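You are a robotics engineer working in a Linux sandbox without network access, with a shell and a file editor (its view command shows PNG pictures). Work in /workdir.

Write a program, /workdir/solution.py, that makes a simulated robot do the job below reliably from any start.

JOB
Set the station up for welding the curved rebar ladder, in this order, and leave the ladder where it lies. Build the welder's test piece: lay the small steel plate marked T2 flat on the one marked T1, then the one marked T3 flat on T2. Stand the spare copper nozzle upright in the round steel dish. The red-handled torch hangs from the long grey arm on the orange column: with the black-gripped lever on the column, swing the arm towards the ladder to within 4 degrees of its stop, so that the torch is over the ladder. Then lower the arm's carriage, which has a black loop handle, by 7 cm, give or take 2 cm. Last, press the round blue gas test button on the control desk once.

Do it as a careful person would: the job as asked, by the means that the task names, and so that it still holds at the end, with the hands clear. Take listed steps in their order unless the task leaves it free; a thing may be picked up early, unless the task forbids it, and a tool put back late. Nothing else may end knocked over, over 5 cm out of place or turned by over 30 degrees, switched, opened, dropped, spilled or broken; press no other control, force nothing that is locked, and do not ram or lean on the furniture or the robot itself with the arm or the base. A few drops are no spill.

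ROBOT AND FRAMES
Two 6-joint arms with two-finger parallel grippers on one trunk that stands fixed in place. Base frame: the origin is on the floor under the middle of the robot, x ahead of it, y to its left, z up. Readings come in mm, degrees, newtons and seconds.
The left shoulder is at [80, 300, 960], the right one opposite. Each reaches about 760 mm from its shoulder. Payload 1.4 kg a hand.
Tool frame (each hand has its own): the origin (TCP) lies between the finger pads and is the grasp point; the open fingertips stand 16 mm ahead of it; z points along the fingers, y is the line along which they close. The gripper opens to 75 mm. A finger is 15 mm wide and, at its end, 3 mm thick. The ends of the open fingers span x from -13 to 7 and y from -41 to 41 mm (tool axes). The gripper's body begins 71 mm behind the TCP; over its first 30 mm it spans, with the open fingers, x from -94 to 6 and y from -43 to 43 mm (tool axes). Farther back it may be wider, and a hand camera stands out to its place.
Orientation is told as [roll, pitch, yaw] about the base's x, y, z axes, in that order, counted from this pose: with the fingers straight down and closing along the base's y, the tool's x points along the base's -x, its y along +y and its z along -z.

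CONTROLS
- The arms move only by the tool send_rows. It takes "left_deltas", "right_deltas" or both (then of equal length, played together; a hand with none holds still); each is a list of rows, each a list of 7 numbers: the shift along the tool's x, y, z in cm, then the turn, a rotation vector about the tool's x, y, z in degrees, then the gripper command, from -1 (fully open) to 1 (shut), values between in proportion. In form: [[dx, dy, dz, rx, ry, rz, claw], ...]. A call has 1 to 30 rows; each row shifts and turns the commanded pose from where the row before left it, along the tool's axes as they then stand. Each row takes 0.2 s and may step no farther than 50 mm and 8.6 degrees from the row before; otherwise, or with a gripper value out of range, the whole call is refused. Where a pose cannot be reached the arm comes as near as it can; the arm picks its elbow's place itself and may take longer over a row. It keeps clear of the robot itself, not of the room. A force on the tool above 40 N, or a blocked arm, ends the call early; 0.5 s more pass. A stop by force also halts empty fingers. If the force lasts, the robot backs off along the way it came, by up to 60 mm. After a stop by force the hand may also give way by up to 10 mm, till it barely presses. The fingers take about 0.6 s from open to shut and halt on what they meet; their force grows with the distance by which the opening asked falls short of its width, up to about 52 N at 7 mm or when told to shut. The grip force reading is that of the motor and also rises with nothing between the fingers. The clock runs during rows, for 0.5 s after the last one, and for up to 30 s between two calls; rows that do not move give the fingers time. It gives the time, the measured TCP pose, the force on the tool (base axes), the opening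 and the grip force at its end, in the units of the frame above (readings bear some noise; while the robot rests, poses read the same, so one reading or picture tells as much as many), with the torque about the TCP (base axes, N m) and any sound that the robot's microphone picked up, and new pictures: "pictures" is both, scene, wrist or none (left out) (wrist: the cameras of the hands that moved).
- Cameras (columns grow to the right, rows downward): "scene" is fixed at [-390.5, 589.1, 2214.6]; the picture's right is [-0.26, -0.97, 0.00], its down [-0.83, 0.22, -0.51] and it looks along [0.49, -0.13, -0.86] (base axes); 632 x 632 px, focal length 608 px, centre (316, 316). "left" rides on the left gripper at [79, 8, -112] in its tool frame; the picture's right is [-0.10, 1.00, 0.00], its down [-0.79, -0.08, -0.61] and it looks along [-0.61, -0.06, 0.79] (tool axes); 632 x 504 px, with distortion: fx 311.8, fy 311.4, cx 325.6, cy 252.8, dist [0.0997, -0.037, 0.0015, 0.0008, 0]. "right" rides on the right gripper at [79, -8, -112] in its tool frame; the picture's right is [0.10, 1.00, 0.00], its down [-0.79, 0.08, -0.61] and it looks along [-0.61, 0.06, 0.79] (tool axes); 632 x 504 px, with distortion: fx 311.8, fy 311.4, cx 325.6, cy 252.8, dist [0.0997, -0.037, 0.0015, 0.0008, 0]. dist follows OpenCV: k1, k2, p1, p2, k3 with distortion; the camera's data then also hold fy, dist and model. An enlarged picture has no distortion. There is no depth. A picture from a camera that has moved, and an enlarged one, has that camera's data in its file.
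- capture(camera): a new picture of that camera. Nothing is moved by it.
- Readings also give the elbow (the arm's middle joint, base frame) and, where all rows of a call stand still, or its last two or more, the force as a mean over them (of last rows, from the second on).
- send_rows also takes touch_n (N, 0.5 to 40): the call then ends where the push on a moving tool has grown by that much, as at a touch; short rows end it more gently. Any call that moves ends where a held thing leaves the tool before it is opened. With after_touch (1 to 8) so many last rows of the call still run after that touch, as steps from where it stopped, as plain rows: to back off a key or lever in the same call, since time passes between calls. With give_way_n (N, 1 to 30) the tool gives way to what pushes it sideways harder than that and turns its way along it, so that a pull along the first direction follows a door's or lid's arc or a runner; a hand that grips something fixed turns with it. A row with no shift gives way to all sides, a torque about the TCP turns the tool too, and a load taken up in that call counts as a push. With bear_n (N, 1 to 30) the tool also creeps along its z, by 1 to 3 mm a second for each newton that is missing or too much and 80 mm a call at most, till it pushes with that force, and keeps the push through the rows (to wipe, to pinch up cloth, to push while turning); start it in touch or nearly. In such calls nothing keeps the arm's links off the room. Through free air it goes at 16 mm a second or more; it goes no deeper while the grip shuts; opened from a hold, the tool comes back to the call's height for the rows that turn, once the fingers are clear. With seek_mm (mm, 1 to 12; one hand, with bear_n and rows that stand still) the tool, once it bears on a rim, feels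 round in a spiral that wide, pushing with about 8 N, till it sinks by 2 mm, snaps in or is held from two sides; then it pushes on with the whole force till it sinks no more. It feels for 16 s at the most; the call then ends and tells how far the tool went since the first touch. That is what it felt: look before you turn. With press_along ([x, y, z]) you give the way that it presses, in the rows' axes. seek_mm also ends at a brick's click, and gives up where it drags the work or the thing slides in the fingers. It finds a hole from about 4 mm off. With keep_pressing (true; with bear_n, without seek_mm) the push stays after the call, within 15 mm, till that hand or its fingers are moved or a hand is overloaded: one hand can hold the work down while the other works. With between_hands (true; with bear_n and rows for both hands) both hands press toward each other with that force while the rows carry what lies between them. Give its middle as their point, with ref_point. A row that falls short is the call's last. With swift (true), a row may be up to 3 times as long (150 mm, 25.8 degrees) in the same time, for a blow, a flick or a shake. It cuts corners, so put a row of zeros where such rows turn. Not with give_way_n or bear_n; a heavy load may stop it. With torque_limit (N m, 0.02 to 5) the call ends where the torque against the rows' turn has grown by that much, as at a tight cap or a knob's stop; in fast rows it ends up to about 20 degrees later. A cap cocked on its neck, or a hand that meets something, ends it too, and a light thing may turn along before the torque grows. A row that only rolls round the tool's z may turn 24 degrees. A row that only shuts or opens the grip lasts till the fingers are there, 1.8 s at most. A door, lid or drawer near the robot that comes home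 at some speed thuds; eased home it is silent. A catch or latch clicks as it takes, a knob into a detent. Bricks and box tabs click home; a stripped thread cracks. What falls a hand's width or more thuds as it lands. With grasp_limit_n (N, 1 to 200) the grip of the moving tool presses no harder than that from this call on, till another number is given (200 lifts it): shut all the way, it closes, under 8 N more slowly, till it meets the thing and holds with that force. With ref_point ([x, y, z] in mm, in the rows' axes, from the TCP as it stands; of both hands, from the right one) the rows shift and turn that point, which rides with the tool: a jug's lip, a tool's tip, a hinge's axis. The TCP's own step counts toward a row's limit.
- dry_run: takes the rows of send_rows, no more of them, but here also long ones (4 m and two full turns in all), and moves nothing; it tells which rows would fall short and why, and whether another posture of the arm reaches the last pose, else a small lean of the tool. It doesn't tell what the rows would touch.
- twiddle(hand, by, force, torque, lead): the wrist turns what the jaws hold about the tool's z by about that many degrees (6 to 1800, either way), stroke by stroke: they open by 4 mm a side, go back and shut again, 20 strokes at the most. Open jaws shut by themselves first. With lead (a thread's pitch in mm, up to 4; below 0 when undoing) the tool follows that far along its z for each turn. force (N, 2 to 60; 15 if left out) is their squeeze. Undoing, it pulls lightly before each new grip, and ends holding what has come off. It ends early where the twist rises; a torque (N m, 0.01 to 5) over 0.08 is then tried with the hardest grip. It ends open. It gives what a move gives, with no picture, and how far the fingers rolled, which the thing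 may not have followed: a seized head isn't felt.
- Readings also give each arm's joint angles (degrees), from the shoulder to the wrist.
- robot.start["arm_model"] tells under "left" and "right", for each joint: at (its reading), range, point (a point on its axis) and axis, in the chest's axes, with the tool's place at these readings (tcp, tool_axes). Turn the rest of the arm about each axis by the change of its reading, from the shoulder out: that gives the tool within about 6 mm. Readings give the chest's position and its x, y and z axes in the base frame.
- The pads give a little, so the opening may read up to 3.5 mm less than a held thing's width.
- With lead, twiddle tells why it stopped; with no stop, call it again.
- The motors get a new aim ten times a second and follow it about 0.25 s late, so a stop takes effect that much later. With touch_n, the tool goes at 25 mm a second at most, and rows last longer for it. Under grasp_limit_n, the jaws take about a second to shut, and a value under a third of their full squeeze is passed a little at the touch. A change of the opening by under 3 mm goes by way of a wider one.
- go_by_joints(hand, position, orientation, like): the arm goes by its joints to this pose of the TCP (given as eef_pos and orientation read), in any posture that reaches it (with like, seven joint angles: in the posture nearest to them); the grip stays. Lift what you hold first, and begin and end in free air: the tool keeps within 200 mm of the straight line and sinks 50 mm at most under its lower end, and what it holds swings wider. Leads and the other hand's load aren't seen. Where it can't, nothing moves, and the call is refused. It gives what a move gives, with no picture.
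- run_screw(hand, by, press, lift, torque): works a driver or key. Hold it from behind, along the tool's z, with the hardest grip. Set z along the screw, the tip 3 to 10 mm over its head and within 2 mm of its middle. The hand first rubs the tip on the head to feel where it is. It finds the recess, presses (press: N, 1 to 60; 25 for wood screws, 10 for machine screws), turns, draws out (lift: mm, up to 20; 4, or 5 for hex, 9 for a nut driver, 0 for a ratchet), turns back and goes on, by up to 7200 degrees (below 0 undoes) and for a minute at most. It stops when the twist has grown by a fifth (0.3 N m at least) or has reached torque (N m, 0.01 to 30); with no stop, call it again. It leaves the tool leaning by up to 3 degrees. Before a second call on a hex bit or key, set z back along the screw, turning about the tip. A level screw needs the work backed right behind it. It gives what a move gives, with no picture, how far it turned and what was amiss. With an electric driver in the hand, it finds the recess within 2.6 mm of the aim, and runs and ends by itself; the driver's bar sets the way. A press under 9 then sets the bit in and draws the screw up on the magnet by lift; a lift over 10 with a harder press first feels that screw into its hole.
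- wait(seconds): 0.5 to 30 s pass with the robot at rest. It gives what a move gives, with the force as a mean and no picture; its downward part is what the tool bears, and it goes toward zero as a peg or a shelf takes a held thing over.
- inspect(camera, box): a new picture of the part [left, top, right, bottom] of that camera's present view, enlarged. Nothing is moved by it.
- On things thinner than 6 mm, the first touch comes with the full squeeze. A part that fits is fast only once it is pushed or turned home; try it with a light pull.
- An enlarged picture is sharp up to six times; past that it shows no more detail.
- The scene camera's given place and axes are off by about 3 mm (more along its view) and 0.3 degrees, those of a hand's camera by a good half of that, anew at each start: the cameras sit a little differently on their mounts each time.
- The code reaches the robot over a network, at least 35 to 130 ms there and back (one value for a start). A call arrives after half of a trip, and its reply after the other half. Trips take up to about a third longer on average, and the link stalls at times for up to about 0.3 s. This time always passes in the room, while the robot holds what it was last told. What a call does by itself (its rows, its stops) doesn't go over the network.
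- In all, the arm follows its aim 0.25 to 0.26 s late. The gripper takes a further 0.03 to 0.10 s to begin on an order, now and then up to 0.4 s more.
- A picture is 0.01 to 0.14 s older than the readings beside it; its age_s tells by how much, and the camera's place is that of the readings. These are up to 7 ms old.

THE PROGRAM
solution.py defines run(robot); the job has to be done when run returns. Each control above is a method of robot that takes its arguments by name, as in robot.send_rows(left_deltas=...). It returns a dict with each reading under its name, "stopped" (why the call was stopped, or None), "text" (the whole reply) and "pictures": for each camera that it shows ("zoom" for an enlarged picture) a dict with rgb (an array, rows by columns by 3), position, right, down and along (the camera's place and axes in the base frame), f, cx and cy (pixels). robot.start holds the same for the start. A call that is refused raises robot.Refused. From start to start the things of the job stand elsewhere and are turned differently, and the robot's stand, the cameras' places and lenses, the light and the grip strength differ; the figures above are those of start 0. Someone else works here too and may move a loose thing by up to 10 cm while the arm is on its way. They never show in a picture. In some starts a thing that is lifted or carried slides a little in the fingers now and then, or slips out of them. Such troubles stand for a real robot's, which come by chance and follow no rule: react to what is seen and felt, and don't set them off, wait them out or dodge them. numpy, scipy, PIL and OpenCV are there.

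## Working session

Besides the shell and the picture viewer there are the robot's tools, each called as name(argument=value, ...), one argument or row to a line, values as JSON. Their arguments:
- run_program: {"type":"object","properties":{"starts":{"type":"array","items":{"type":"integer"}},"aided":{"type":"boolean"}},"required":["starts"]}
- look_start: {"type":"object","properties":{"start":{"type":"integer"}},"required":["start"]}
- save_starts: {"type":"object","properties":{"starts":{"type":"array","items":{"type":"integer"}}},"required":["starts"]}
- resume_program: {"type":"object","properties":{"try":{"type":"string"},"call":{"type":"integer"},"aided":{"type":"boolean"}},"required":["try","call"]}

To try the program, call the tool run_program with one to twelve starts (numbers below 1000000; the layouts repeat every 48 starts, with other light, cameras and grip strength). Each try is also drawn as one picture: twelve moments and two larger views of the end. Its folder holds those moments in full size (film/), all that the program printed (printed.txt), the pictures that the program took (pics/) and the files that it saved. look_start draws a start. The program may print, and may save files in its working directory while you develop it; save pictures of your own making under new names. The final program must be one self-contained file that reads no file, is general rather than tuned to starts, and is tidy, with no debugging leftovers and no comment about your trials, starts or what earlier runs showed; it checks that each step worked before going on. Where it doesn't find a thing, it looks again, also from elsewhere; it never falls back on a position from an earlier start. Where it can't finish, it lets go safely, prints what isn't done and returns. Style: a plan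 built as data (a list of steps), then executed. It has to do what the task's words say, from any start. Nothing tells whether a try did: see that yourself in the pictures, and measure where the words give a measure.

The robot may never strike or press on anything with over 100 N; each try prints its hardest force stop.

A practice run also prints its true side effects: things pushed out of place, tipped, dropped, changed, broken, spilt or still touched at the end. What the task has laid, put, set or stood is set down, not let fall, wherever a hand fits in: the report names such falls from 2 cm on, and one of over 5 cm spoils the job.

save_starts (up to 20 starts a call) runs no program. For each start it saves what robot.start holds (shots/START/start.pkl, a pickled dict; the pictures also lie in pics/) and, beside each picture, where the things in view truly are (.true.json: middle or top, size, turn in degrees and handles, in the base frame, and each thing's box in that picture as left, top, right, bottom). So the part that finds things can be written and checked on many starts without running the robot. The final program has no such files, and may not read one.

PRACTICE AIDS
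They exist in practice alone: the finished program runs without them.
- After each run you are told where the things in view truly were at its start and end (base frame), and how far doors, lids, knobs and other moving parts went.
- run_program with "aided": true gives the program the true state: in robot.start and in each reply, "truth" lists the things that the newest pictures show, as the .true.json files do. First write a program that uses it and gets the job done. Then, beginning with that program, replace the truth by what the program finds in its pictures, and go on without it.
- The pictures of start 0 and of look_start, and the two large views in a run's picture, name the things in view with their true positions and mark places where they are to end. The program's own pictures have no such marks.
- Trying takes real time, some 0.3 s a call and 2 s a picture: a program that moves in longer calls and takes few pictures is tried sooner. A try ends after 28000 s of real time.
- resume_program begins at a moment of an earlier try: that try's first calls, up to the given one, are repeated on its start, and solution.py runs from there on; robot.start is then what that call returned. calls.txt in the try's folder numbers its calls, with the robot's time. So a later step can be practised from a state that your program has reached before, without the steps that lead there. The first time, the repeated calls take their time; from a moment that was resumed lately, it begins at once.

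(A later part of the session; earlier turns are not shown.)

```bash
cd /workdir && cat src/d_vision.py src/e_room.py
```

```text
# ---------------------------------------------------------------- flat tops as references

class Surface:
    """The marks on a flat top as the scene camera sees them; a hand's picture is located by them.

    What is darker than the share `shade` of the top's brightness counts as a thing lying on it.
    """

    def __init__(self, station, views, xs, ys, z, shade):
        x, y = np.meshgrid(np.arange(*xs), np.arange(*ys), indexing='ij')
        self.corner, self.shade = (xs[0], ys[0]), shade
        self.points = apply(station, np.dstack([x, y, np.full(x.shape, z)]))
        layers = [self.marks(view) for view in views]
        count = sum(bare.astype(np.float32) for _, bare in layers)
        self.image = sum(marks for marks, _ in layers) / np.maximum(count, 1)
        self.room = ndimage.distance_transform_edt(np.any([self.plain(view) for view in views], 0))

    def plain(self, view):
        """Where the view shows nothing lying on the top."""
        grey = np.exp(view.sample(view.grey, self.points)).clip(0, 255).astype(np.uint8)
        odd = (abs(np.log(grey + 1.0) - np.log(cv2.medianBlur(grey, 61) + 1.0)) > 0.2).astype(np.uint8)
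        parts, _ = ndimage.label(cv2.dilate(odd, np.ones((7, 7))))
        return view.sees(self.points) & (grey > 70) & ((parts == 0) | (np.bincount(parts.ravel())[parts] < 900))

    def bare_around(self, x, y):
        """How far the top is bare around these places of the station's frame."""
        return self.room[(x - self.corner[0]).astype(int), (y - self.corner[1]).astype(int)]

    def marks(self, view):
        """The top's fine contrast in the view, and where it is seen bare."""
        seen = view.sees(self.points)
        grey = view.sample(blur(view.rgb[..., 1:].mean(2), 0.6), self.points)
        level = np.percentile(grey[seen], 60) if seen.any() else 255
        bare = cv2.erode((seen & (grey > self.shade * level)).astype(np.uint8), np.ones((7, 7))).astype(np.float32)
        fine, coarse = (blur(np.log(grey + 5) * bare, s) / (blur(bare, s) + 1e-6) for s in (1.2, 7))
        return np.clip(fine - coarse, -0.05, 0.05) * bare, bare > 0

    def match(self, view, search):
        """Pairs of points and pixels that show the same marks and agree with each other."""
        half, pad = 22, 22 + search
        marks, bare = self.marks(view)
        image = np.pad(self.image, pad)
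        cells, moves = [], []
        for i, j in zip(*grid(np.arange(half, bare.shape[0] - half, 16), np.arange(half, bare.shape[1] - half, 16))):
            patch = np.s_[i - half:i + half, j - half:j + half]
            sight = view.eye - self.points[i, j]
            if length(sight) > 560 or sight[2] < 0.3 * length(sight) or bare[patch].mean() < 0.85:
                continue
            fit = cv2.matchTemplate(image[i:i + 2 * pad, j:j + 2 * pad], marks[patch], cv2.TM_CCOEFF_NORMED)
            a, b = np.unravel_index(fit.argmax(), fit.shape)
            if fit[a, b] > 0.45 and 0 < a < 2 * search and 0 < b < 2 * search:
                cells.append((i, j))
                moves.append((a + vertex(*fit[a - 1:a + 2, b]) - search, b + vertex(*fit[a, b - 1:b + 2]) - search))
        if len(cells) < 10:
            return None
        cells, moves = np.array(cells), np.array(moves)
        _, agree = cv2.findHomography(np.float32(cells), np.float32(cells + moves), cv2.RANSAC, 1 + search / 40)
        agree = np.zeros(len(cells), bool) if agree is None else agree.ravel() > 0
        if agree.sum() < (10 if search < 30 else 16):
            return None
        seen = self.points[tuple(cells[agree].T)]
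        steps = np.array([self.points[1, 0], self.points[0, 1]]) - self.points[0, 0]
        return seen + moves[agree] @ steps, view.project(seen)

    def locate(self, arm, view):
        """Improve the arm's calibration and the view's pose; False if the marks are not recognised."""
        doubt = arm.doubt + np.diag(PLAY ** 2)
        for searches in ([(12, 4)] if arm.calibrated else []) + [(75, 10, 4)]:
            for search in searches:
                pairs = self.match(view, search)
                if pairs is None:
                    break
                learnt = arm.learn(lambda pose: (view.project(pairs[0], pose) - pairs[1]).ravel(), doubt)
                view.pose = arm.camera_pose(learnt[0])
            if pairs is not None and np.median(length(view.project(pairs[0]) - pairs[1])) < 1.2:
                (arm.error, arm.doubt), arm.calibrated = learnt, True
                return True
            view.pose = arm.camera_pose()
        return False


def vertex(before, top, after):
    """Where between three samples their parabola peaks."""
    return np.clip(0.5 * (before - after) / np.minimum(before - 2 * top + after, -1e-9), -0.5, 0.5)


# ---------------------------------------------------------------- fitting outlines

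Fit = namedtuple('Fit', 'pose support shown')


def motions(x=0, y=0, z=0, roll=0, pitch=0, yaw=0):
    """The ways in which a thing may lie off its supposed pose, each as large as is to be expected."""
    sizes = np.array([x, y, z, roll, pitch, yaw], float)
    return np.diag(sizes)[sizes > 0]


def stretch(start, end, dark_left):
    """Samples (point, tangent, flag) along an edge; the flag tells that its left is the darker side."""
    start, end = np.array(start, float), np.array(end, float)
    count = max(int(length(end - start) / 3), 1)
    return [np.r_[start + (end - start) * (k + 0.5) / count, (end - start) / length(end - start), dark_left]
            for k in range(count)]


def fit_outline(view, outline, start, free, spans):
    """Move a thing by its `free` motions until its outline(pose, view) lies on the edges, searching `spans` mm."""
    pose, change = start, np.zeros(len(free))
    for span in spans:
        samples = np.array(outline(pose, view))
        points = apply(pose, samples[:, :3])
        shown = view.sees(points)
        if shown.sum() < 10:
            return Fit(pose, 0.0, 0.0)
        samples, pixels = samples[shown], view.project(points[shown])
        along = view.project(apply(pose, samples[:, :3] + samples[:, 3:6])) - pixels
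        right = np.c_[-along[:, 1], along[:, 0]] / (length(along)[:, None] + 1e-9)
        reach = max(span / view.grain(place_of(pose)), 2.5)
        steps = np.arange(-round(2 * reach) - 2, round(2 * reach) + 3) / 2
        across = (pixels[:, None] + steps[:, None] * right[:, None]).astype(np.float32)
        profile = cv2.remap(view.grey, across, None, cv2.INTER_LINEAR, borderMode=cv2.BORDER_REPLICATE)
        slope = np.gradient(np.exp(profile), axis=1) * 2 / np.exp(ndimage.uniform_filter1d(profile, 21, axis=1))
        slope = np.where(samples[:, 6:] > 0, slope, abs(slope))
        best = (np.tanh(slope / 0.3) * (1 - 0.5 * (steps / steps[-1]) ** 2))[:, 1:-1].argmax(1) + 1
        around = [slope[np.arange(len(best)), best + k] for k in (-1, 0, 1)]
        target, strength = steps[best] + vertex(*around) / 2, ramp(around[1], 0.006, 0.03)

        def misses(change):
            moved = apply(start @ from_vector(change @ free), samples[:, :3])
            return ((view.project(moved) - pixels) * right).sum(1) - target

        def residuals(change):
            off = misses(change) * strength / max(reach / 4, 0.7)
            return np.r_[np.sign(off) * np.sqrt(np.log1p(off * off)), 2 * change]

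        change = least_squares(residuals, change, max_nfev=15).x
        support = np.mean(strength * (abs(misses(change)) < max(1.2, 0.4 * reach)))
        pose = start @ from_vector(change @ free)
    return Fit(pose, support, shown.mean())


def best_of(fits):
    return max((fit for fit in fits if fit), key=lambda fit: fit.support, default=None)


def patch_of_table(centre, reach, z, cell):
    """A square grid of points at height z."""
    steps = np.arange(-reach, reach + cell, cell)
    x, y = np.meshgrid(centre[0] + steps, centre[1] + steps, indexing='ij')
    return np.dstack([x, y, np.full(x.shape, z)])


def search_outline(view, samples, centre, reach, z, yaws, count):
    """The best `count` poses, within reach of the centre, for a level outline at height z."""
    cell, border = 2.0, int(length(samples[:, :2]).max() / 2) + 2
    points = patch_of_table(centre, reach + border * cell, z, cell)
    steep = view.eye[2] - z > 0.27 * length(view.eye - points)
    seen = cv2.erode((view.sees(points) & steep).astype(np.uint8), np.ones((3, 3))) > 0
    image = blur(view.sample(blur(view.grey, max(0.8 / view.grain(np.r_[centre[:2], z]), 0.3)), points), 0.6)
    down, right = np.gradient(image)
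    size = len(points) - 2 * border
    best, best_yaw = np.zeros((size, size), np.float32), np.zeros((size, size))
    layers = {}
    for yaw in yaws:
        turned = turn('z', yaw)
        total = np.zeros((size, size), np.float32)
        for point, tangent in zip(apply(turned, samples[:, :3]), apply(turned, samples[:, 3:6])):
            heading = round(np.degrees(np.arctan2(tangent[1], tangent[0])) / 6) % 30
            if heading not in layers:
                c, s = np.cos(np.radians(6 * heading)), np.sin(np.radians(6 * heading))
                contrast = np.maximum(abs(s * down - c * right) - abs(c * down + s * right), 0)
                layers[heading] = np.where(seen, np.tanh(contrast / 0.05), 0.3).astype(np.float32)
            i, j = np.round(point[:2] / cell).astype(int) + border
            total += layers[heading][i:i + size, j:j + size]
        best_yaw[total > best] = yaw
        best = np.maximum(best, total)
    peaks = np.argwhere((best == ndimage.maximum_filter(best, 9)) & (best > 0.38 * len(samples)))
    peaks = sorted(peaks, key=lambda p: -best[tuple(p)])[:count]
    return [flat(*points[i + border, j + border], best_yaw[i, j]) for i, j in peaks]


# ---------------------------------------------------------------- the plates
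# A plate's frame lies in the middle of its underside, x along its length.

PLATE, BEVEL = np.array([69.8, 44.8, 10.0]), np.array([0, 0, 0.6])
PLATE_CORNERS = np.array([(x * PLATE[0] / 2, y * PLATE[1] / 2, z) for z in (0, PLATE[2])
                          for x, y in ((-1, -1), (1, -1), (1, 1), (-1, 1))])
PLATE_BODY = np.r_[np.column_stack(grid(np.linspace(-35, 35, 5), (-22.5, 0, 22.5), [0])), PLATE_CORNERS[4:]]
PROPPED = np.r_[turn('x', [-28, -14, 14, 28]), turn('y', [-18, -9, 9, 18])]
LETTER_T = [[(-29.7, 13), (-20.3, 13)], [(-25, 13), (-25, 1.4)]]
DIGITS = {
    'T1': [[(-16.5, 11), (-13, 13), (-13, 1.4)], [(-16.5, 1.4), (-9.4, 1.4)]],
    'T2': [[(-16.5, 10.6), (-15.3, 12.6), (-13, 13.1), (-10.8, 12.4), (-10, 10.3), (-11, 8), (-15.5, 3.8),
            (-16.7, 1.4), (-9.6, 1.4)]],
    'T3': [[(-16.5, 10.8), (-15, 12.7), (-13, 13.1), (-10.8, 12.4), (-10.1, 10.5), (-11.2, 8.2), (-14, 7.5),
            (-11, 6.8), (-9.8, 4.5), (-10.8, 2), (-13.2, 1.2), (-15.6, 2), (-16.8, 3.8)]],
}
Sighting = namedtuple('Sighting', 'fit mark')


def plate_outline(pose, view):
    eye = apply(inverse(pose), [view.eye])[0]
    low, high, samples = PLATE_CORNERS[:4], PLATE_CORNERS[4:], []
    outward = np.array([(0, -1, 0), (1, 0, 0), (0, 1, 0), (-1, 0, 0)])
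    facing = (outward * (eye - low)).sum(1) / length(eye) > 0.3 * view.grain(place_of(pose))
    for a, b in ((0, 1), (1, 2), (2, 3), (3, 0)):
        if facing[a]:
            samples += stretch(low[a], low[b], True) + stretch(high[b] - BEVEL, high[a] - BEVEL, True)
        else:
            samples += stretch(high[a], high[b], False)
        if facing[a] != facing[b]:
            samples += 2 * stretch(low[b], high[b], False)
    return samples


def top_outline(pose=None, view=None):
    return [sample for k in range(4) for sample in stretch(PLATE_CORNERS[4 + k], PLATE_CORNERS[4 + (k + 1) % 4], False)]


def read_mark(view, pose):
    """The mark on the plate at this pose, or None where it cannot be read."""
    x, y = np.meshgrid(np.arange(-34, -4, 0.5), np.arange(-3.5, 18, 0.5))
    sigma = np.hypot(0.8, 1.6 * view.grain(place_of(pose)))

    def drawn(strokes):
        image = np.zeros((4 * x.shape[0], 4 * x.shape[1]), np.float32)
        cv2.polylines(image, [np.int32((np.array(s) - (-34.25, -3.75)) * 8) for s in strokes], False, 1, 20)
        return blur(cv2.resize(image, x.shape[::-1], interpolation=cv2.INTER_AREA), sigma)[4:-4, 4:-4]

    readings = []
    for end in (0, 180):
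        points = apply(pose @ turn('z', end), np.dstack([x, y, np.full(x.shape, PLATE[2])]))
        if view.sees(points).mean() > 0.9:
            image = view.sample(np.log(view.rgb[..., :2].mean(2, dtype=np.float32) + 12), points)
            image = image - blur(cv2.morphologyEx(image, cv2.MORPH_OPEN, np.ones((13, 13))), 2)
            readings += [(cv2.matchTemplate(image, drawn(LETTER_T + digit), cv2.TM_CCOEFF_NORMED).max(), mark)
                         for mark, digit in DIGITS.items()]
    readings.sort(reverse=True)
    return readings[0][1] if readings and readings[0][0] > max(0.75, readings[1][0] + 0.04) else None


def find_plates(view, centre, reach, z=TABLE_Z, tilted=False):
    """The plates seen at height z within reach of the centre, lying flat or with an edge up on something."""
    top, found = np.array(top_outline()) - (0, 0, PLATE[2], 0, 0, 0, 0), []
    free = motions(20, 20, 20, 20, 20, 20) if tilted else motions(x=20, y=20, yaw=20)
    attitudes = shift(z=-PLATE[2]) @ (PROPPED if tilted else np.eye(4)[None])
    for level in search_outline(view, top[::2], centre, reach, z + PLATE[2], np.arange(0, 180, 4), 4 if tilted else 8):
        fit = best_of(fit_outline(view, outline_for('T1', pose), pose, free, (5, 3, 1.5)) for pose in level @ attitudes)
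        if fit.support > 0.5 and fit.shown > 0.55:
            mark = read_mark(view, fit.pose)
            if mark or fit.support > 0.8:
                found.append(Sighting(fit, mark))
    found.sort(key=lambda seen: -seen.fit.support - bool(seen.mark))
    return [seen for k, seen in enumerate(found) if all(apart(seen.fit.pose, f.fit.pose) > 35 for f in found[:k])]


# ---------------------------------------------------------------- the nozzle and the dish
# Their frames lie in the middle of their feet.

def ring(radius, z, count=16):
    return place_of(turn('z', np.arange(count) * 360 / count) @ shift(radius, 0, z))


NOZZLE_RADIUS, NOZZLE_HEIGHT = 12.25, 73.0
NOZZLE = np.r_[ring(NOZZLE_RADIUS, 0), ring(NOZZLE_RADIUS, 47), ring(10, NOZZLE_HEIGHT)]
NOZZLE_MIDDLE = shift(z=NOZZLE_HEIGHT / 2)
LYING = shift(z=NOZZLE_RADIUS) @ turn('y', 90) @ inverse(NOZZLE_MIDDLE)
DISH_RADIUS, DISH_HEIGHT, DISH_FLOOR, DISH_FLOOR_RADIUS = 73.5, 42.0, 14.0, 60.0


def nozzle_outline(pose, view):
    hull = cv2.convexHull(view.project(apply(pose, NOZZLE)).astype(np.float32), returnPoints=False).ravel()
    return [sample for a, b in zip(hull, np.roll(hull, -1)) for sample in stretch(NOZZLE[a], NOZZLE[b], False)]


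def dish_outline(pose=None, view=None):
    rim = ring(DISH_RADIUS, DISH_HEIGHT, 80)
    return [sample for a, b in zip(rim, np.roll(rim, -1, 0)) for sample in stretch(a, b, False)]


def dish_wall(pose, view):
    """The pieces of the dish's wall that stand between the camera and its floor."""
    rim, foot = (apply(pose, ring(radius, z, 24)) for radius, z in ((DISH_RADIUS, DISH_HEIGHT), (DISH_FLOOR_RADIUS, 0)))
    pieces = np.stack([rim, foot, np.roll(rim, 1, 0), np.roll(foot, 1, 0)], 1)
    return pieces[(pieces.mean(1) - place_of(pose))[:, :2] @ (view.eye - place_of(pose))[:2] > 0]


def copper_match(view, copper, poses):
    """For nozzle poses close to each other: how much more copper shows inside the outline than around it."""
    middle = place_of(NOZZLE_MIDDLE)
    spokes = np.array(nozzle_outline(poses[len(poses) // 2], view))[:, :3] - middle
    inside, around = (view.sample(copper, points).mean(-1) / np.maximum(view.sees(points).mean(-1), 0.5)
                      for points in (apply(poses, middle + spokes * scale) for scale in ((0.65, 0.65, 0.85), (1.5, 1.5, 1.15))))
    return inside - around


def find_nozzle(view, centre, reach, z=TABLE_Z, lying=False):
    """The nozzle standing or lying on a floor at height z within reach of the centre, or None."""
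    copper = colour_maps(view)['copper']
    height = z + (NOZZLE_RADIUS if lying else NOZZLE_HEIGHT / 2)
    attitudes = turn('z', np.arange(0, 360, 15)) @ turn('y', 90) if lying else [np.eye(4)]
    free = motions(y=20, z=20, roll=20) if lying else motions(x=20, y=20)
    points = patch_of_table(centre, reach, height, 3)
    levels = [(0, 1)] if lying else [(-26, 0.25), (-8, 0.25), (10, 0.25), (28, 0.25), (55, -0.3)]
    blobs = blur(sum(weight * view.sample(copper, points + (0, 0, up)) for up, weight in levels), 2)
    peaks = np.argwhere((blobs == ndimage.maximum_filter(blobs, 17)) & (blobs > 0.25))
    found = []
    for peak in sorted(peaks, key=lambda p: -blobs[tuple(p)])[:10]:
        places = shift(*patch_of_table(points[tuple(peak)], 36, height, 3).reshape(-1, 3).T)
        poses = [places @ attitude @ inverse(NOZZLE_MIDDLE) for attitude in attitudes]
        scores = np.array([copper_match(view, copper, some) for some in poses])
        for k in np.argsort(-scores.max(1))[:4]:
            if scores[k].max() > 0.45:
                fit = fit_outline(view, nozzle_outline, poses[k][scores[k].argmax()], free, (4, 2, 1.2))
                found.append(fit._replace(support=(fit.support + copper_match(view, copper, fit.pose[None])[0]) / 2))
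    return best_of(fit for fit in found if fit.support > 0.58 and fit.shown > 0.45)


def find_dish(view, centre, reach):
    """The dish within reach of the centre, or None."""
    rim = np.array(dish_outline()) - (0, 0, DISH_HEIGHT, 0, 0, 0, 0)
    fits = [fit_outline(view, dish_outline, pose @ shift(z=-DISH_HEIGHT), motions(x=20, y=20), (6, 5))
            for pose in search_outline(view, rim, centre, reach, TABLE_Z + DISH_HEIGHT, [0], 3)]
    return best_of(fit for fit in fits if fit.support > 0.6 and fit.shown > 0.5)


def outline_for(name, pose):
    """The outline by which a resting thing is fitted; a stacked plate shows only its top for sure."""
    stacked = pose[2, 3] > TABLE_Z + 5 and is_level(pose)
    return {'nozzle': nozzle_outline, 'dish': dish_outline}.get(name, top_outline if stacked else plate_outline)


# ---------------------------------------------------------------- what is in the way

Solid = namedtuple('Solid', 'name frame half rounding')
Boom = namedtuple('Boom', 'swing handle_z')
BOOM_AT_STOP, SWING_RANGE, HANDLE_RANGE = -17.0, (0.0, 32.0), (1158.0, 1268.0)
LEVER_Z, LEVER_GRIP, LEVER_RADIUS = 1036.0, (188.0, 284.0), 13.5
HANDLE_OUT, HANDLE_RADIUS = 191.0, 9.0


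def block(name, frame, low, high, rounding=0.0):
    """A box between two corners of a frame; rounded fully, it is a rod or a ball."""
    low, high = np.array(low, float), np.array(high, float)
    return Solid(name, inverse(frame @ shift(*(low + high) / 2)), (high - low) / 2 - rounding, rounding)


def gap(solid, points):
    beyond = abs(apply(solid.frame, points)) - solid.half
    return length(np.maximum(beyond, 0)) + np.minimum(beyond.max(-1), 0) - solid.rounding


def fixed_solids(station):
    robot, box = np.eye(4), station @ flat(249, -142, 0, -21.6)
    return [block('robot', robot, (-80, -437, 0), (177, 437, 862)),
            block('robot', robot, (-85, -35, 800), (-15, 35, 1700), 35),
            block('robot', robot, (15, 255, 800), (105, 345, 985), 45),
            block('robot', robot, (15, -345, 800), (105, -255, 985), 45),
            block('table', station, (TABLE_FRONT, TABLE_RIGHT, 0), (2000, TABLE_LEFT, TABLE_Z)),
            block('table', station, (TABLE_CORNER, -2000, 0), (2000, -250, TABLE_Z)),
            block('brush', station, (305, -640, TABLE_Z), (420, -360, 942)),
            block('jig', station, (435, -830, TABLE_Z), (620, -725, 960)),
            block('ladder', station, (585, -1800, TABLE_Z), (2000, -250, 945)),
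            block('pinch box', box, (-5, -15, 0), (380, 105, 1100)),
            block('hose', station, (150, -200, 0), (270, -60, 1070), 20),
            block('column', station, (-62, -62, 0), (62, 62, 1600), 55),
            block('desk', station, (-674, -284, 0), (-110, -72, DESK_Z)),
            block('knobs', station, (-560, -172, DESK_Z), (-135, -116, 958)),
            block('panel', station, (-674, -105, DESK_Z), (-288, -60, 1065)),
            block('stop', station, (-650, -258, DESK_Z), (-590, -198, 980))]


def boom_frame(station, swing, z=0.0):
    """The frame that turns with the torch arm: x along it, the lever and the handle towards -y."""
    return station @ flat(0, 0, z, BOOM_AT_STOP + swing)


def boom_solids(station, swing, handle_z):
    hub, carriage = boom_frame(station, swing, LEVER_Z), boom_frame(station, swing, handle_z)
    return [block('lever', hub, (-14, -LEVER_GRIP[1], -14), (14, 0, 14), 14),
            block('handle', carriage, (-73, -HANDLE_OUT - 9, -9), (73, -130, 9), 9),
            block('boom', carriage, (-330, -139, -46), (1400, -50, 42)),
            block('feeder', carriage, (-340, -162, 66), (0, 0, 260))]


# ---------------------------------------------------------------- finding a way

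class Surroundings:
    """The solids around one arm, and ways between them."""

    def __init__(self, arm, solids, load=()):
        self.arm, self.solids, self.load = arm, solids, np.reshape(load, (-1, 3))

    def clearance(self, q, opening=None, touching=()):
        """Distance from the arm and its load to the nearest solid; the fingers may meet those named."""
        if len(q) > 1000:
            return np.concatenate([self.clearance(q[i:i + 1000], opening, touching) for i in range(0, len(q), 1000)])
        centres, radii = self.arm.spheres(np.nan_to_num(q), self.arm.opening if opening is None else opening, self.load)
        low, high = centres.reshape(-1, 3).min(0), centres.reshape(-1, 3).max(0)
        nearest = np.full(q.shape[:-1], 100.0)
        for solid in self.solids:
            if gap(solid, [(low + high) / 2])[0] < length(high - low) / 2 + 150:
                gaps = gap(solid, centres) - radii
                if solid.name in touching:
                    gaps = np.where(radii > 0, gaps, 14 + 8 * gaps)
                nearest = np.minimum(nearest, gaps.min(-1))
        return np.where(self.arm.slack(q) >= 0, nearest, -100)

    def leg(self, start, end):
        """Joint angles along one leg: by the joints, or in a straight line when carrying."""
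        if len(self.load):
            return self.arm.joints_for(np.array(between(*self.arm.true_links(np.array([start, end]))[-1], 15)))
        return line(start, end, int(abs(end - start).max() / 2.5) + 2)[1:]

    def stations(self, q):
        """Postures near q, higher up or closer in, that a way may pass through."""
        pose = self.arm.true_links(q)[-1]
        inward = place_of(self.arm.base) - place_of(pose)
        inward = inward[:2] / length(inward[:2])
        ups, ins = grid((0, 30, 65) if len(self.load) else (0, 70, 150), (0, 70, 160))
        near = self.arm.joints_for(shift(inward[0] * ins, inward[1] * ins, ups)[1:] @ pose)
        return near if len(self.load) else np.r_[near, [np.r_[q[0], posture] for posture in FOLDED]]

    def route(self, goal, room):
        """Joint aims to the goal that keep `room` mm clear where they can."""
        if self.arm.slack(goal) < 0:
            raise Trouble(f'the {self.arm.side} hand cannot reach its goal')
        start = np.clip(self.arm.aim, JOINT_LOW + 0.01, JOINT_HIGH - 0.01)
        least = min(room / 2, self.clearance(np.array([start, goal])).min() - 1)

        def cost(a, b):
            way = self.leg(a, b)
            clear = self.clearance(way)
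            if clear.min() < least:
                return np.inf
            places = place_of(self.arm.true_links(np.r_[[a], way])[-1])
            height = np.maximum(places[1:, 2] - places[0, 2].clip(max=TABLE_Z + 50), 0) if len(self.load) else 0
            steps = length(np.diff(places, axis=0)) + 2 * abs(b - a).max() / len(way)
            return 30 + (steps * (1 + height / 25 + 8 * np.maximum(1 - clear / room, 0))).sum()

        if self.clearance(self.leg(start, goal)).min() >= min(room, least + 1):
            return self.leg(start, goal)
        nodes = np.r_[self.stations(start), self.stations(goal)]
        nodes = np.r_[[start, goal], nodes[self.clearance(nodes) > least]]
        total, before, done = np.r_[0, np.full(len(nodes) - 1, np.inf)], {}, np.zeros(len(nodes), bool)
        while not done[1]:
            here = np.where(done, np.inf, total).argmin()
            if done[here] or np.isinf(total[here]):
                raise Trouble(f'there is no clear way for the {self.arm.side} arm')
            done[here] = True
            for there in np.flatnonzero(~done & (total > total[here] + 30) & (total[1] > total[here] + 30)):
                through = total[here] + cost(nodes[here], nodes[there])
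                if through < total[there]:
                    total[there], before[there] = through, here
        legs, here = [], 1
        while here:
            legs.insert(0, self.leg(nodes[before[here]], nodes[here]))
            here = before[here]
        return np.concatenate(legs)
```

```bash
cd /workdir && cat src/f_cell.py src/g_planning.py
```

```text
# ---------------------------------------------------------------- the robot at the station

PLATES = ('T1', 'T2', 'T3')
Load = namedtuple('Load', 'arm name held opening')
Pointing = namedtuple('Pointing', 'pose yaw lean roll distance')
THINGS = PLATES + ('nozzle', 'dish')
TILES = [(x, right + 230 * k, TABLE_Z) for x, right in ((160, -1340), (410, -1450)) for k in range(5)]
DESK_TILES = [(x, -200, DESK_Z) for x in (-250, -530)]


def solid_of(name, pose):
    if name == 'dish':
        return [block(name, pose @ turn('z', yaw), (61, -19, 0), (72, 19, DISH_HEIGHT)) for yaw in range(0, 360, 30)] + \
            [block('table', pose, (-48, -48, 0), (48, 48, DISH_FLOOR))]
    corners = NOZZLE if name == 'nozzle' else PLATE_CORNERS
    return [block(name, pose, corners.min(0), corners.max(0))]


def pointing_at(arm, point, leans, rolls=(0,), distances=(0,)):
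    """Hand poses whose fingers point at the point; yaw counts from straight out."""
    outward = point[:2] - place_of(arm.base)[:2]
    yaw, lean, roll, distance = grid((-60, -40, -20, 0, 20, 40, 60), leans, rolls, distances)
    heading = np.degrees(np.arctan2(outward[1], outward[0])) + yaw
    poses = shift(*point) @ turn('z', heading) @ turn('y', 180 - lean) @ flat(0, 0, -distance, roll)
    return Pointing(poses, yaw, lean, roll, distance)


class Cell:
    """What is known of the station and the things on it, and how the arms look and move there."""

    def __init__(self, robot):
        self.robot, self.arms = robot, [Arm(robot, 'left'), Arm(robot, 'right')]
        self.scene = View(robot.start['pictures']['scene'])
        self.station = self.table = self.desk = None
        self.places, self.hints, self.parked = {}, [], set()
        self.unseen, self.handled, self.dropped = set(), set(), set()
        self.load = self.boom = self.handle_start = None
        self.handle_unseen = self.pressed = False

    def under(self, name, pose):
        """The plates that would bear the thing in this pose."""
        return [other for other, place in self.places.items() if other in PLATES and other != name
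                and place[2, 3] < pose[2, 3] - 5 and (abs(place_of(inverse(place) @ pose)[:2]) < PLATE[:2] / 2 + 4).all()]

    def floor_under(self, name, pose):
        return max((self.level_of(other) + PLATE[2] for other in self.under(name, pose)), default=TABLE_Z)

    def level_of(self, name):
        return TABLE_Z + PLATE[2] * round((self.places[name][2, 3] - TABLE_Z) / PLATE[2])

    def rests_on(self, name, base):
        """Whether the thing was last seen, or last put, upright and well within the base."""
        if name not in self.places or base not in self.places:
            return False
        on_base = inverse(self.places[base]) @ self.places[name]
        floor, leeway = (DISH_FLOOR, DISH_FLOOR_RADIUS - NOZZLE_RADIUS) if base == 'dish' else (PLATE[2], PLATE[:2] * 0.3)
        return abs(on_base[2, 3] - floor) < 4 and length(on_base[:2, 3] / leeway) < 1 and on_base[2, 2] > 0.99

    def on_top_of(self, name):
        return [other for other in PLATES if other in self.places and name in self.under(other, self.places[other])]

    def load_points(self, arm):
        """Points that outline what the hand holds, in the tool frame."""
        if not self.load or self.load.arm is not arm:
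            return np.zeros((0, 3))
        return apply(self.load.held, NOZZLE[::2] if self.load.name == 'nozzle' else PLATE_BODY)

    # ---- moving

    def surroundings(self, arm, without=(), load=(), alone=False, boom=None):
        """What the arm has to keep clear of; `alone` leaves the other arm out."""
        boom = boom or self.boom
        booms = [boom] if boom else zip(*grid(np.linspace(*SWING_RANGE, 3), HANDLE_RANGE))
        solids = fixed_solids(self.station) + [solid for boom in booms for solid in boom_solids(self.station, *boom)]
        solids += [solid for name, pose in self.places.items() for solid in solid_of(name, pose)]
        for other in self.arms:
            if other is not arm and not alone:
                centres, radii = other.spheres(other.joints, other.opening)
                solids += [block('arm', shift(*c), [-r] * 3, [r] * 3, r) for c, r in zip(centres, radii + 15) if r > 25]
        return Surroundings(arm, [solid for solid in solids if solid.name not in without], load)

    def go(self, arm, goal):
        """Take the arm to these joint angles through free air."""
        load = self.load_points(arm)
        around = self.surroundings(arm, [self.load.name] if len(load) else (), load)
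        way = around.route(goal, 25 if arm.calibrated else 60)
        self.parked.discard(arm)
        arm.send(way, 45)
        lag = to_vector(inverse(arm.aimed_pose()) @ arm.true_pose())
        if length(lag[:3]) > 45 or length(lag[3:]) > 10:
            arm.restart()
            raise Trouble(f'the {arm.side} arm fell short of its aim')

    def park(self, arm):
        """Fold the arm where it is clear of everything and hides least from the scene camera."""
        if arm in self.parked:
            return
        points = apply(self.station, np.column_stack(grid(np.arange(60, 460, 60), np.arange(-1420, -500, 60), 900)))
        q = np.array([np.r_[azimuth, posture] for azimuth in range(-120, 21, 10) for posture in FOLDED])
        centres, radii = arm.spheres(q, arm.opening)
        sights = (points - self.scene.eye) / length(points - self.scene.eye)[:, None]
        offsets = centres[:, radii > 25] - self.scene.eye
        aside = length(offsets)[..., None] ** 2 - (offsets @ sights.T) ** 2
        hidden = (aside < (radii[radii > 25, None] + 30) ** 2).any(1).mean(1)
        cramped = np.maximum(90 - self.surroundings(arm, without=['robot']).clearance(q), 0)
        self.go(arm, q[np.argmin(400 * hidden + cramped + abs(q[:, 0] + 40) / 15)])
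        self.parked.add(arm)

    # ---- looking

    def enlarged(self, centre, reach):
        """The scene camera's enlarged picture of a place, or None if it lies out of its view."""
        pixel, half = self.scene.project([centre])[0], reach / self.scene.grain(centre)
        size = self.scene.rgb.shape[0]
        if (pixel < -half / 2).any() or (pixel > size + half / 2).any():
            return None
        corner = np.clip(pixel - half, 0, size - 2 * half)
        box = [int(value) for value in np.r_[corner, corner + 2 * half]]
        return View(self.robot.inspect(camera='scene', box=box)['pictures']['zoom'])

    def view(self, arm):
        """A picture from the hand's camera, located by the marks on the table or on the desk."""
        view = arm.view()
        bare = self.beside_load(arm, view)
        view.located = self.table.locate(arm, bare) or self.desk.locate(arm, bare)
        view.pose = bare.pose
        return view

    def beside_load(self, arm, view):
        points = apply(arm.true_pose(), self.load_points(arm))
        return view.without([points] if len(points) else [], 6)

    def views_of(self, arm, point, slant=42, near=140):
        """Pictures of a place from the hand's camera, each from another side, seen about `slant` off the vertical."""
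        aims = pointing_at(arm, point, range(5, 120, 10), (-100, -65, 0, 65, 100), range(90, 420, 30))
        sights = place_of(aims.pose @ arm.mount) - point
        slants = np.degrees(np.arccos(sights[:, 2] / length(sights)))
        self.make_room_for(arm)
        for side, more_slant, farther in ((0, 0, 0), (40, 10, 50), (-40, -10, 90)):
            cost = (abs(aims.distance - near - farther) + 4 * abs(slants - slant - more_slant)
                    + 1.5 * abs(aims.yaw - side) + abs(aims.roll) / 2)
            q = arm.joints_for(aims.pose[np.argsort(cost)])
            q = q[arm.slack(q) > 5][:600]
            usable = q[self.surroundings(arm).clearance(q) > (35 if arm.calibrated else 70)] if len(q) else q
            if len(usable):
                self.go(arm, usable[0])
                yield self.view(arm)

    def sightings(self, view, names, centre, reach):
        """Fits of the named things that the view shows on the table near the centre."""
        found = self.spot_plates(view, names, centre, reach) if set(names) & set(PLATES) else {}
        if 'dish' in names:
            found['dish'] = find_dish(view, centre, reach)
        if 'nozzle' in names:
            found['nozzle'] = self.spot_nozzle(view, centre, reach)
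        return {name: fit for name, fit in found.items() if name in names and fit and self.on_table(fit.pose)}

    def on_table(self, pose, margin=0):
        x, y, _ = place_of(inverse(self.station) @ pose)
        right = TABLE_RIGHT + margin if x < TABLE_CORNER + margin else -np.inf
        return TABLE_FRONT + margin < x < TABLE_BACK and right < y < TABLE_LEFT - margin

    def spot_plates(self, view, names, centre, reach):
        """The plates on the table or on each other; one that has been dropped may lie propped up."""
        found = {}
        top = max((self.level_of(name) + PLATE[2] * bool(self.unseen) for name in PLATES
                   if name in self.places and apart(self.places[name], shift(*centre)) < 1.5 * reach), default=TABLE_Z)
        for z in np.arange(TABLE_Z, top + 1, PLATE[2])[:3]:
            for fit, mark in find_plates(view, centre, reach, z):
                if not mark:
                    self.hints.append(place_of(fit.pose))
                elif z == self.floor_under(mark, fit.pose):
                    found[mark] = fit
        if self.dropped & set(names):
            for fit, mark in find_plates(view, centre, reach, TABLE_Z + 8, tilted=True):
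                lowest = apply(fit.pose, PLATE_CORNERS)[:, 2].min() - TABLE_Z
                if (mark in self.dropped and not is_level(fit.pose) and abs(lowest) < 6
                        and fit.support > (found[mark].support + 0.1 if mark in found else 0.6)):
                    found[mark] = fit._replace(pose=shift(*(view.eye - place_of(fit.pose)) * lowest / (TABLE_Z - view.eye[2])) @ fit.pose)
        return found

    def spot_nozzle(self, view, centre, reach):
        """The nozzle on the table or, once it has been handled, in the dish; it may then be lying."""
        dish, handled, fits = self.places.get('dish'), 'nozzle' in self.handled, []
        searches = [(centre, reach, TABLE_Z)]
        if dish is not None and handled and apart(dish, shift(*centre)) < reach + DISH_RADIUS:
            view = view.without(dish_wall(dish, view), 3)
            searches.append((place_of(dish), 30, TABLE_Z + DISH_FLOOR))
        for (centre, reach, z), lying in itertools.product(searches, {False, handled}):
            fit = find_nozzle(view, centre, reach, z, lying)
            if fit:
                axis = apply(fit.pose, line((0, 0, 0), (0, 0, NOZZLE_HEIGHT), 5))
                out = np.array(np.inf) if dish is None else apart(shift(*axis.T), dish)
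                if out.max() < DISH_FLOOR_RADIUS + 6 if z > TABLE_Z else out.min() > DISH_FLOOR_RADIUS:
                    fits.append(fit._replace(support=fit.support - 0.05 * lying))
        return best_of(fits)

    def take_note(self, names, *looks):
        """Note the best sighting of each thing in these (view, centre, reach); returns the names seen."""
        found = [self.sightings(view, names, centre, reach) for view, centre, reach in looks]
        seen = set().union(*found)
        self.places.update({name: best_of(fits.get(name) for fits in found).pose for name in seen})
        self.unseen -= seen
        return seen

    def survey(self, names=THINGS):
        """Clear the scene camera's view and note where it shows the things."""
        for arm in self.arms:
            self.park(arm)
        looks = self.scene_looks(TILES)
        if self.table is None:
            views, desk_views = ([view for view, *_ in some] for some in (looks, self.scene_looks(DESK_TILES)))
            self.table = Surface(self.station, views, (TABLE_FRONT, TABLE_BACK), (TABLE_RIGHT, TABLE_LEFT), TABLE_Z, 0.55)
            self.desk = Surface(self.station, desk_views, DESK_X, DESK_Y, DESK_Z, 0)
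        return self.take_note(names, *looks)

    def scene_looks(self, tiles):
        views = [(self.enlarged(centre, 230), centre, 150) for centre in apply(self.station, tiles)]
        return [look for look in views if look[0]]

    def leads(self, name):
        """Places worth a close look for the thing, the likeliest first."""
        if name in self.places:
            yield place_of(self.places[name])
        if name in self.survey([name]):
            yield place_of(self.places[name])
        self.places.pop(name, None)
        known = [place_of(pose) for pose in self.places.values()]
        for hint in list(self.hints) * (name in PLATES):
            if all(length(hint - place) > 40 for place in known):
                known.append(hint)
                yield hint
        yield from apply(self.station, TILES)

    def find(self, name, arm=None):
        """Place the thing by a close look with a hand's camera; returns the arm that saw it."""
        if self.on_top_of(name):
            self.unseen.discard(name)
            return arm
        for point in self.leads(name):
            looker = self.arm_near(point, arm)
            for view in itertools.islice(self.views_of(looker, point), 2):
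                if name in self.take_note([name], (view, point, 150)):
                    return looker
        raise Trouble(f'{name} is nowhere to be seen')

    def arm_near(self, point, favourite=None):
        return min(self.arms, key=lambda arm: length(point - place_of(arm.base)) - 250 * (arm is favourite))

    def make_room_for(self, arm):
        for other in self.arms:
            if other is not arm:
                self.park(other)

    def find_station(self):
        """Recognise the station; failing that, fold the arms out of the way and look with all cameras."""
        self.station = find_station([self.scene])
        for posture in FOLDED:
            if self.station is None:
                for arm in self.arms:
                    arm.send(line(arm.aim, np.r_[arm.aim[0], posture], 9)[1:], 30)
                self.scene = View(self.robot.capture(camera='scene')['pictures']['scene'])
                self.station = find_station([self.scene] + [arm.view() for arm in self.arms])
        if self.station is None:
            raise Trouble('the station is not recognised')


# ---------------------------------------------------------------- choosing how to move a thing

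Grips = namedtuple('Grips', 'tool opening cost')
Move = namedtuple('Move', 'cost arm turned tool opening spot')
Push = namedtuple('Push', 'cost arm first last')
TIP_GAP, PUSH_RUN_UP, PLATE_GYRATION = 1.5, 16.0, 35.0


def plate_grips():
    """Ways to pinch a plate by its sides or by its ends: the tool in the plate's frame."""
    opening, lean, back = grid((56, 66, FULL_OPENING), (-25, -10, 5, 20, 28, 35, 40, 44, 48, 51, 53.5, 57, 62, 68),
                               (0, 7, 14, 20, 25))
    by_ends = opening > PLATE[0]
    keep = ~by_ends | (back < 20)
    ahead = np.interp(lean, (-25, 0, 45, 68), (-9, -6, 2, 9))
    tool = turn('z', 90 * by_ends) @ shift(ahead - back, 0, TIP_GAP) @ tool_pose(0, lean)
    cost = abs(lean - 20) / 10 + np.maximum(lean - 51, 0) / 3 + back ** 2 / 50 + 6 * by_ends + 2 * (opening < 60)
    return Grips(tool[keep], opening[keep], cost[keep])


def nozzle_grips():
    """Ways to pinch the nozzle: from above as it stands, and across as it lies."""
    lean, height = grid((-20, 0, 15, 30, 40, 48, 55, 60, 65, 70), (27, 38, 48))
    above = Grips(shift(np.interp(lean, (-20, 0, 50, 70), (-10, -7, 4, 9)), 0, height) @ tool_pose(0, lean),
                  np.full(len(lean), 60), abs(lean - 30) / 10 + (height - 27) ** 2 / 50)
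    lean, height = grid((-110, -90, -70, -55, -40, 65, 70, 78, 90, 105, 120, 140), (36, 47))
    across = Grips(shift(z=height) @ turn('y', 180 - lean) @ shift(z=7) @ inverse(SHUT_TIP),
                   np.full(len(lean), 42), 10 + height / 10)
    return Grips(*map(np.concatenate, zip(above, across)))


def hovering(name, tool, laden):
    """Where the hand waits before it closes in on this pose, or after it leaves it."""
    up, back = [(26, 16), (26, 6), (30, 45), (45, 12)][2 * (name == 'nozzle') + laden]
    return shift(z=up) @ tool @ shift(z=-back)


def effort(cell, arm, name, poses, grips):
    """The cost of holding the thing at each pose (rows) by each grip (columns); infinite where it cannot be done."""
    tools = poses[:, None] @ grips.tool
    q = arm.joints_for(np.stack([tools, hovering(name, tools, False), hovering(name, tools, True)], 2))
    slack = arm.slack(q).min(-1)
    around = cell.surroundings(arm, without=[name], alone=True)
    touching = ['table'] + cell.under(name, poses[0])
    cost = np.maximum(11 - slack, 0) / 2 + np.nan_to_num(abs(q[..., 0, 4] - 90)) / 20
    clear = np.zeros(slack.shape)
    for opening in np.unique(grips.opening):
        some = (slack > 1) & (grips.opening == opening)
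        if some.any():
            clear[some] = around.clearance(q[some][:, :2], opening, touching).min(-1)
    return np.where(clear > 3, cost + np.maximum(14 - clear, 0) / 2, np.inf)


def goals_on(cell, base):
    """Poses in which a thing may be set on the base, and how far each is from the best."""
    pose = cell.places[base]
    if base == 'dish':
        radius, heading, yaw = grid((0, 15, 30), range(0, 360, 45), range(0, 360, 10))
        keep = (radius > 0) | (heading == 0)
        goals = shift(*place_of(pose)) @ turn('z', heading) @ flat(radius, 0, DISH_FLOOR, yaw - heading)
        return goals[keep], radius[keep] ** 2 / 100
    x, y, yaw = np.array([(x, y, yaw) for x, y in ((0, 0), (6, 0), (-6, 0), (0, 5), (0, -5))
                          for yaw in range(0, 360, 10)]).T
    return pose @ flat(x, y, PLATE[2], yaw), abs(wrap(yaw, 180)) ** 0.5 + np.hypot(x, y)


def free_spots(cell, name):
    """Places on the bare table where the thing may be put down for a while."""
    x, y = grid(np.arange(TABLE_FRONT + 38, 400, 20), np.arange(TABLE_RIGHT + 60, TABLE_LEFT - 60, 20))
    points = apply(cell.station, np.c_[x, y, np.full(len(x), TABLE_Z)])
    solids = cell.surroundings(None, without=[name, 'table'], alone=True).solids
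    room = np.min([gap(solid, points + (0, 0, 5)) for solid in solids], 0)
    for other in set(cell.places) - {name}:
        room = np.minimum(room, apart(shift(*points.T), cell.places[other]) - (170 if other in cell.unseen else 0))
    return shift(*points[(room > 58) & (cell.table.bare_around(x, y) > 48)].T)


def goals_aside(cell, name, near, attitude=np.eye(4)):
    """Poses on free spots near a pose, and how far out of the way each is."""
    spots = free_spots(cell, name)
    remote = apart(spots, near) / 25 + np.min([apart(spots, arm.base) for arm in cell.arms], 0) / 25
    chosen = np.argsort(remote)[:60:3]
    goals = spots[chosen, None] @ turn('z', np.arange(0, 360, 15)) @ attitude
    return goals.reshape(-1, 4, 4), np.repeat(remote[chosen] - remote.min(initial=np.inf), 24)


def plan_move(cell, name, goals, flaws):
    """The next move that brings the thing to one of the goals, or first to a free spot; None if there is none."""
    pose, grips = cell.places[name], nozzle_grips() if name == 'nozzle' else plate_grips()
    alike = pose @ turn('z', np.arange(0, 360, 10 if name == 'nozzle' else 180))
    taking, turned, laying, moves = {}, {}, {}, []

    def move(cost, arm, k, spot):
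        return Move(cost, arm, inverse(pose) @ turned[arm][k], grips.tool[k], grips.opening[k], spot)

    for arm in cell.arms if len(goals) else ():
        costs = grips.cost + effort(cell, arm, name, alike, grips)
        taking[arm], turned[arm] = costs.min(0), alike[costs.argmin(0)]
        laying[arm] = (flaws[:, None] + effort(cell, arm, name, goals, grips)).min(0)
        moves.append(move((taking[arm] + laying[arm]).min(), arm, (taking[arm] + laying[arm]).argmin(), None))
    if moves and min(move.cost for move in moves) > 28:
        spots = free_spots(cell, name)
        detours = (apart(spots, pose) + apart(spots, goals[0])) / 100
        attitudes = [np.eye(4)] + [LYING, LYING @ turn('z', 180)] * (name == 'nozzle' and not is_level(pose))
        for first, second, attitude in itertools.product(cell.arms, cell.arms, attitudes):
            if np.isinf(taking[first]).all() or np.isinf(laying[second]).all():
                continue
            far = np.maximum(apart(spots, first.base), apart(spots, second.base))
            for i in np.argsort(detours + np.maximum(far - 560, 0) / 15)[:24:3]:
                poses = spots[i] @ turn('z', np.arange(0, 360, 15)) @ attitude
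                onward = onward_effort(cell, second, name, poses, grips._replace(cost=grips.cost + laying[second]))
                costs = 20 + detours[i] + taking[first] + effort(cell, first, name, poses, grips) + onward[:, None]
                j, k = np.unravel_index(costs.argmin(), costs.shape)
                moves.append(move(costs[j, k], first, k, poses[j]))
    return min((move for move in moves if np.isfinite(move.cost)), key=lambda move: move.cost, default=None)


def onward_effort(cell, arm, name, poses, grips):
    """For poses turned all round on one spot: the least cost of taking the thing up again."""
    def least(some):
        return (grips.cost + effort(cell, arm, name, some, grips)).min(1)

    costs = least(poses)
    if not is_level(poses[0]):
        return np.minimum(costs, least(poses @ turn('z', 180)))
    return np.full(len(poses), costs.min()) if name == 'nozzle' else np.minimum(costs, np.roll(costs, len(poses) // 2))


def best_goal(cell, goals, flaws):
    """The pose for the load that suits the present hold best: a goal, at worst slightly tilted."""
    arm, name, held, opening = cell.load
    tilts = np.array([0, -4, 4, -8, 8])
    tools = inverse(held) @ shift(z=10) @ turn('y', tilts) @ shift(z=-10)
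    sunk = np.minimum(apply(tools, finger_points(1, opening))[..., 2].min(1) - TIP_GAP, 0) * (name in PLATES)
    grips = Grips(shift(z=-sunk) @ tools, np.full(len(tilts), opening), 0)
    costs = flaws[:, None] + 2 * abs(tilts) + effort(cell, arm, name, goals, grips) if len(goals) else np.inf
    if np.isinf(costs).all():
        raise Trouble(f'{name} cannot be set down as it is held')
    i, k = np.unravel_index(costs.argmin(), costs.shape)
    return goals[i] @ tools[k] @ held


def taking_effort(cell, name, poses):
    """The least cost of pinching a plate at each of these poses with either hand."""
    grips = plate_grips()
    return np.min([(grips.cost + effort(cell, arm, name, poses @ turn('z', end), grips)).min(1)
                   for arm in cell.arms for end in (0, 180)], 0)


def plate_pushes(pose):
    """Pushes against a plate's sides: their frames (x is the way), their lengths and where they leave the plate."""
    side, along, slant, way = grid((0, 90, 180, 270), (-0.7, -0.35, 0, 0.35, 0.7), (-25, 0, 25), (30, 55))
    depth, width = np.where(side % 180, PLATE[1::-1, None], PLATE[:2, None]) / 2
    frames = pose @ turn('z', side) @ flat(-depth, along * width, 0, slant)
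    x, y, _ = place_of(inverse(frames) @ pose).T
    bearing, lever = np.arctan2(y, x), np.hypot(x, y)
    swung = 2 * np.arctan(np.tan(bearing / 2) * np.exp(way * lever / (lever ** 2 + PLATE_GYRATION ** 2)))
    return frames, way, frames @ flat(way, 0, 0, np.degrees(swung - bearing)) @ inverse(frames) @ pose


def push_by(cell, arm, name, frame, way):
    """The hand's best attitude for one push, with its cost; None if there is none."""
    aims = pointing_at(arm, place_of(frame @ shift(-PUSH_RUN_UP)), (10, 25, 35, *range(43, 66, 3)), range(-90, 91, 30))
    tools = aims.pose @ inverse(SHUT_TIP)
    lowest = apply(tools, np.r_[finger_points(-1, 0), finger_points(1, 0)])[..., 2].min(1)
    firsts = shift(z=TABLE_Z + 3 - lowest) @ tools
    lasts = shift(*frame[:3, 0] * (PUSH_RUN_UP + way)) @ firsts
    q = arm.joints_for(np.array([firsts, lasts, shift(z=22) @ firsts]))
    slack = arm.slack(q).min(0)
    some = np.flatnonzero(slack > 1)
    if not len(some):
        return None
    clear = np.minimum(cell.surroundings(arm, alone=True).clearance(q[0, some], 0, ['table']),
                       cell.surroundings(arm, without=[name], alone=True).clearance(q[1, some], 0, ['table']))
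    costs = (np.maximum(10 - slack, 0) / 2 + aims.lean / 10 + abs(aims.roll) / 30)[some] + 2 * np.maximum(8 - clear, 0)
    k = costs.argmin()
    return Push(costs[k], arm, firsts[some[k]], lasts[some[k]]) if clear[k] > 0 else None


def plan_push(cell, name):
    """The push with shut fingertips that makes a plate easiest to pinch."""
    pose = cell.places[name]
    frames, ways, ends = plate_pushes(pose)
    poses, solids = np.r_[ends, [pose]], cell.surroundings(None, without=[name, 'table'], alone=True).solids
    room = np.min([gap(solid, apply(shift(z=3) @ poses, PLATE_BODY)).min(-1) for solid in solids], 0)
    remote = np.min([apart(poses, arm.base) for arm in cell.arms], 0)
    costs = np.minimum(taking_effort(cell, name, poses), 60) + remote / 3 - np.minimum(room, 40) / 2
    useful = (costs < costs[-1] - 3) & (room > min(room[-1], 15)) & [cell.on_table(end, 35) for end in poses]
    best = Push(np.inf, None, None, None)
    for i, arm in itertools.product(sorted(np.flatnonzero(useful), key=costs.__getitem__), cell.arms):
        push = push_by(cell, arm, name, frames[i], ways[i]) if costs[i] + 10 < best.cost else None
        if push and push.cost + costs[i] + ways[i] / 10 < best.cost:
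            best = push._replace(cost=push.cost + costs[i] + ways[i] / 10)
    if best.arm is None:
        raise Trouble(f'{name} is out of reach')
    return best
```

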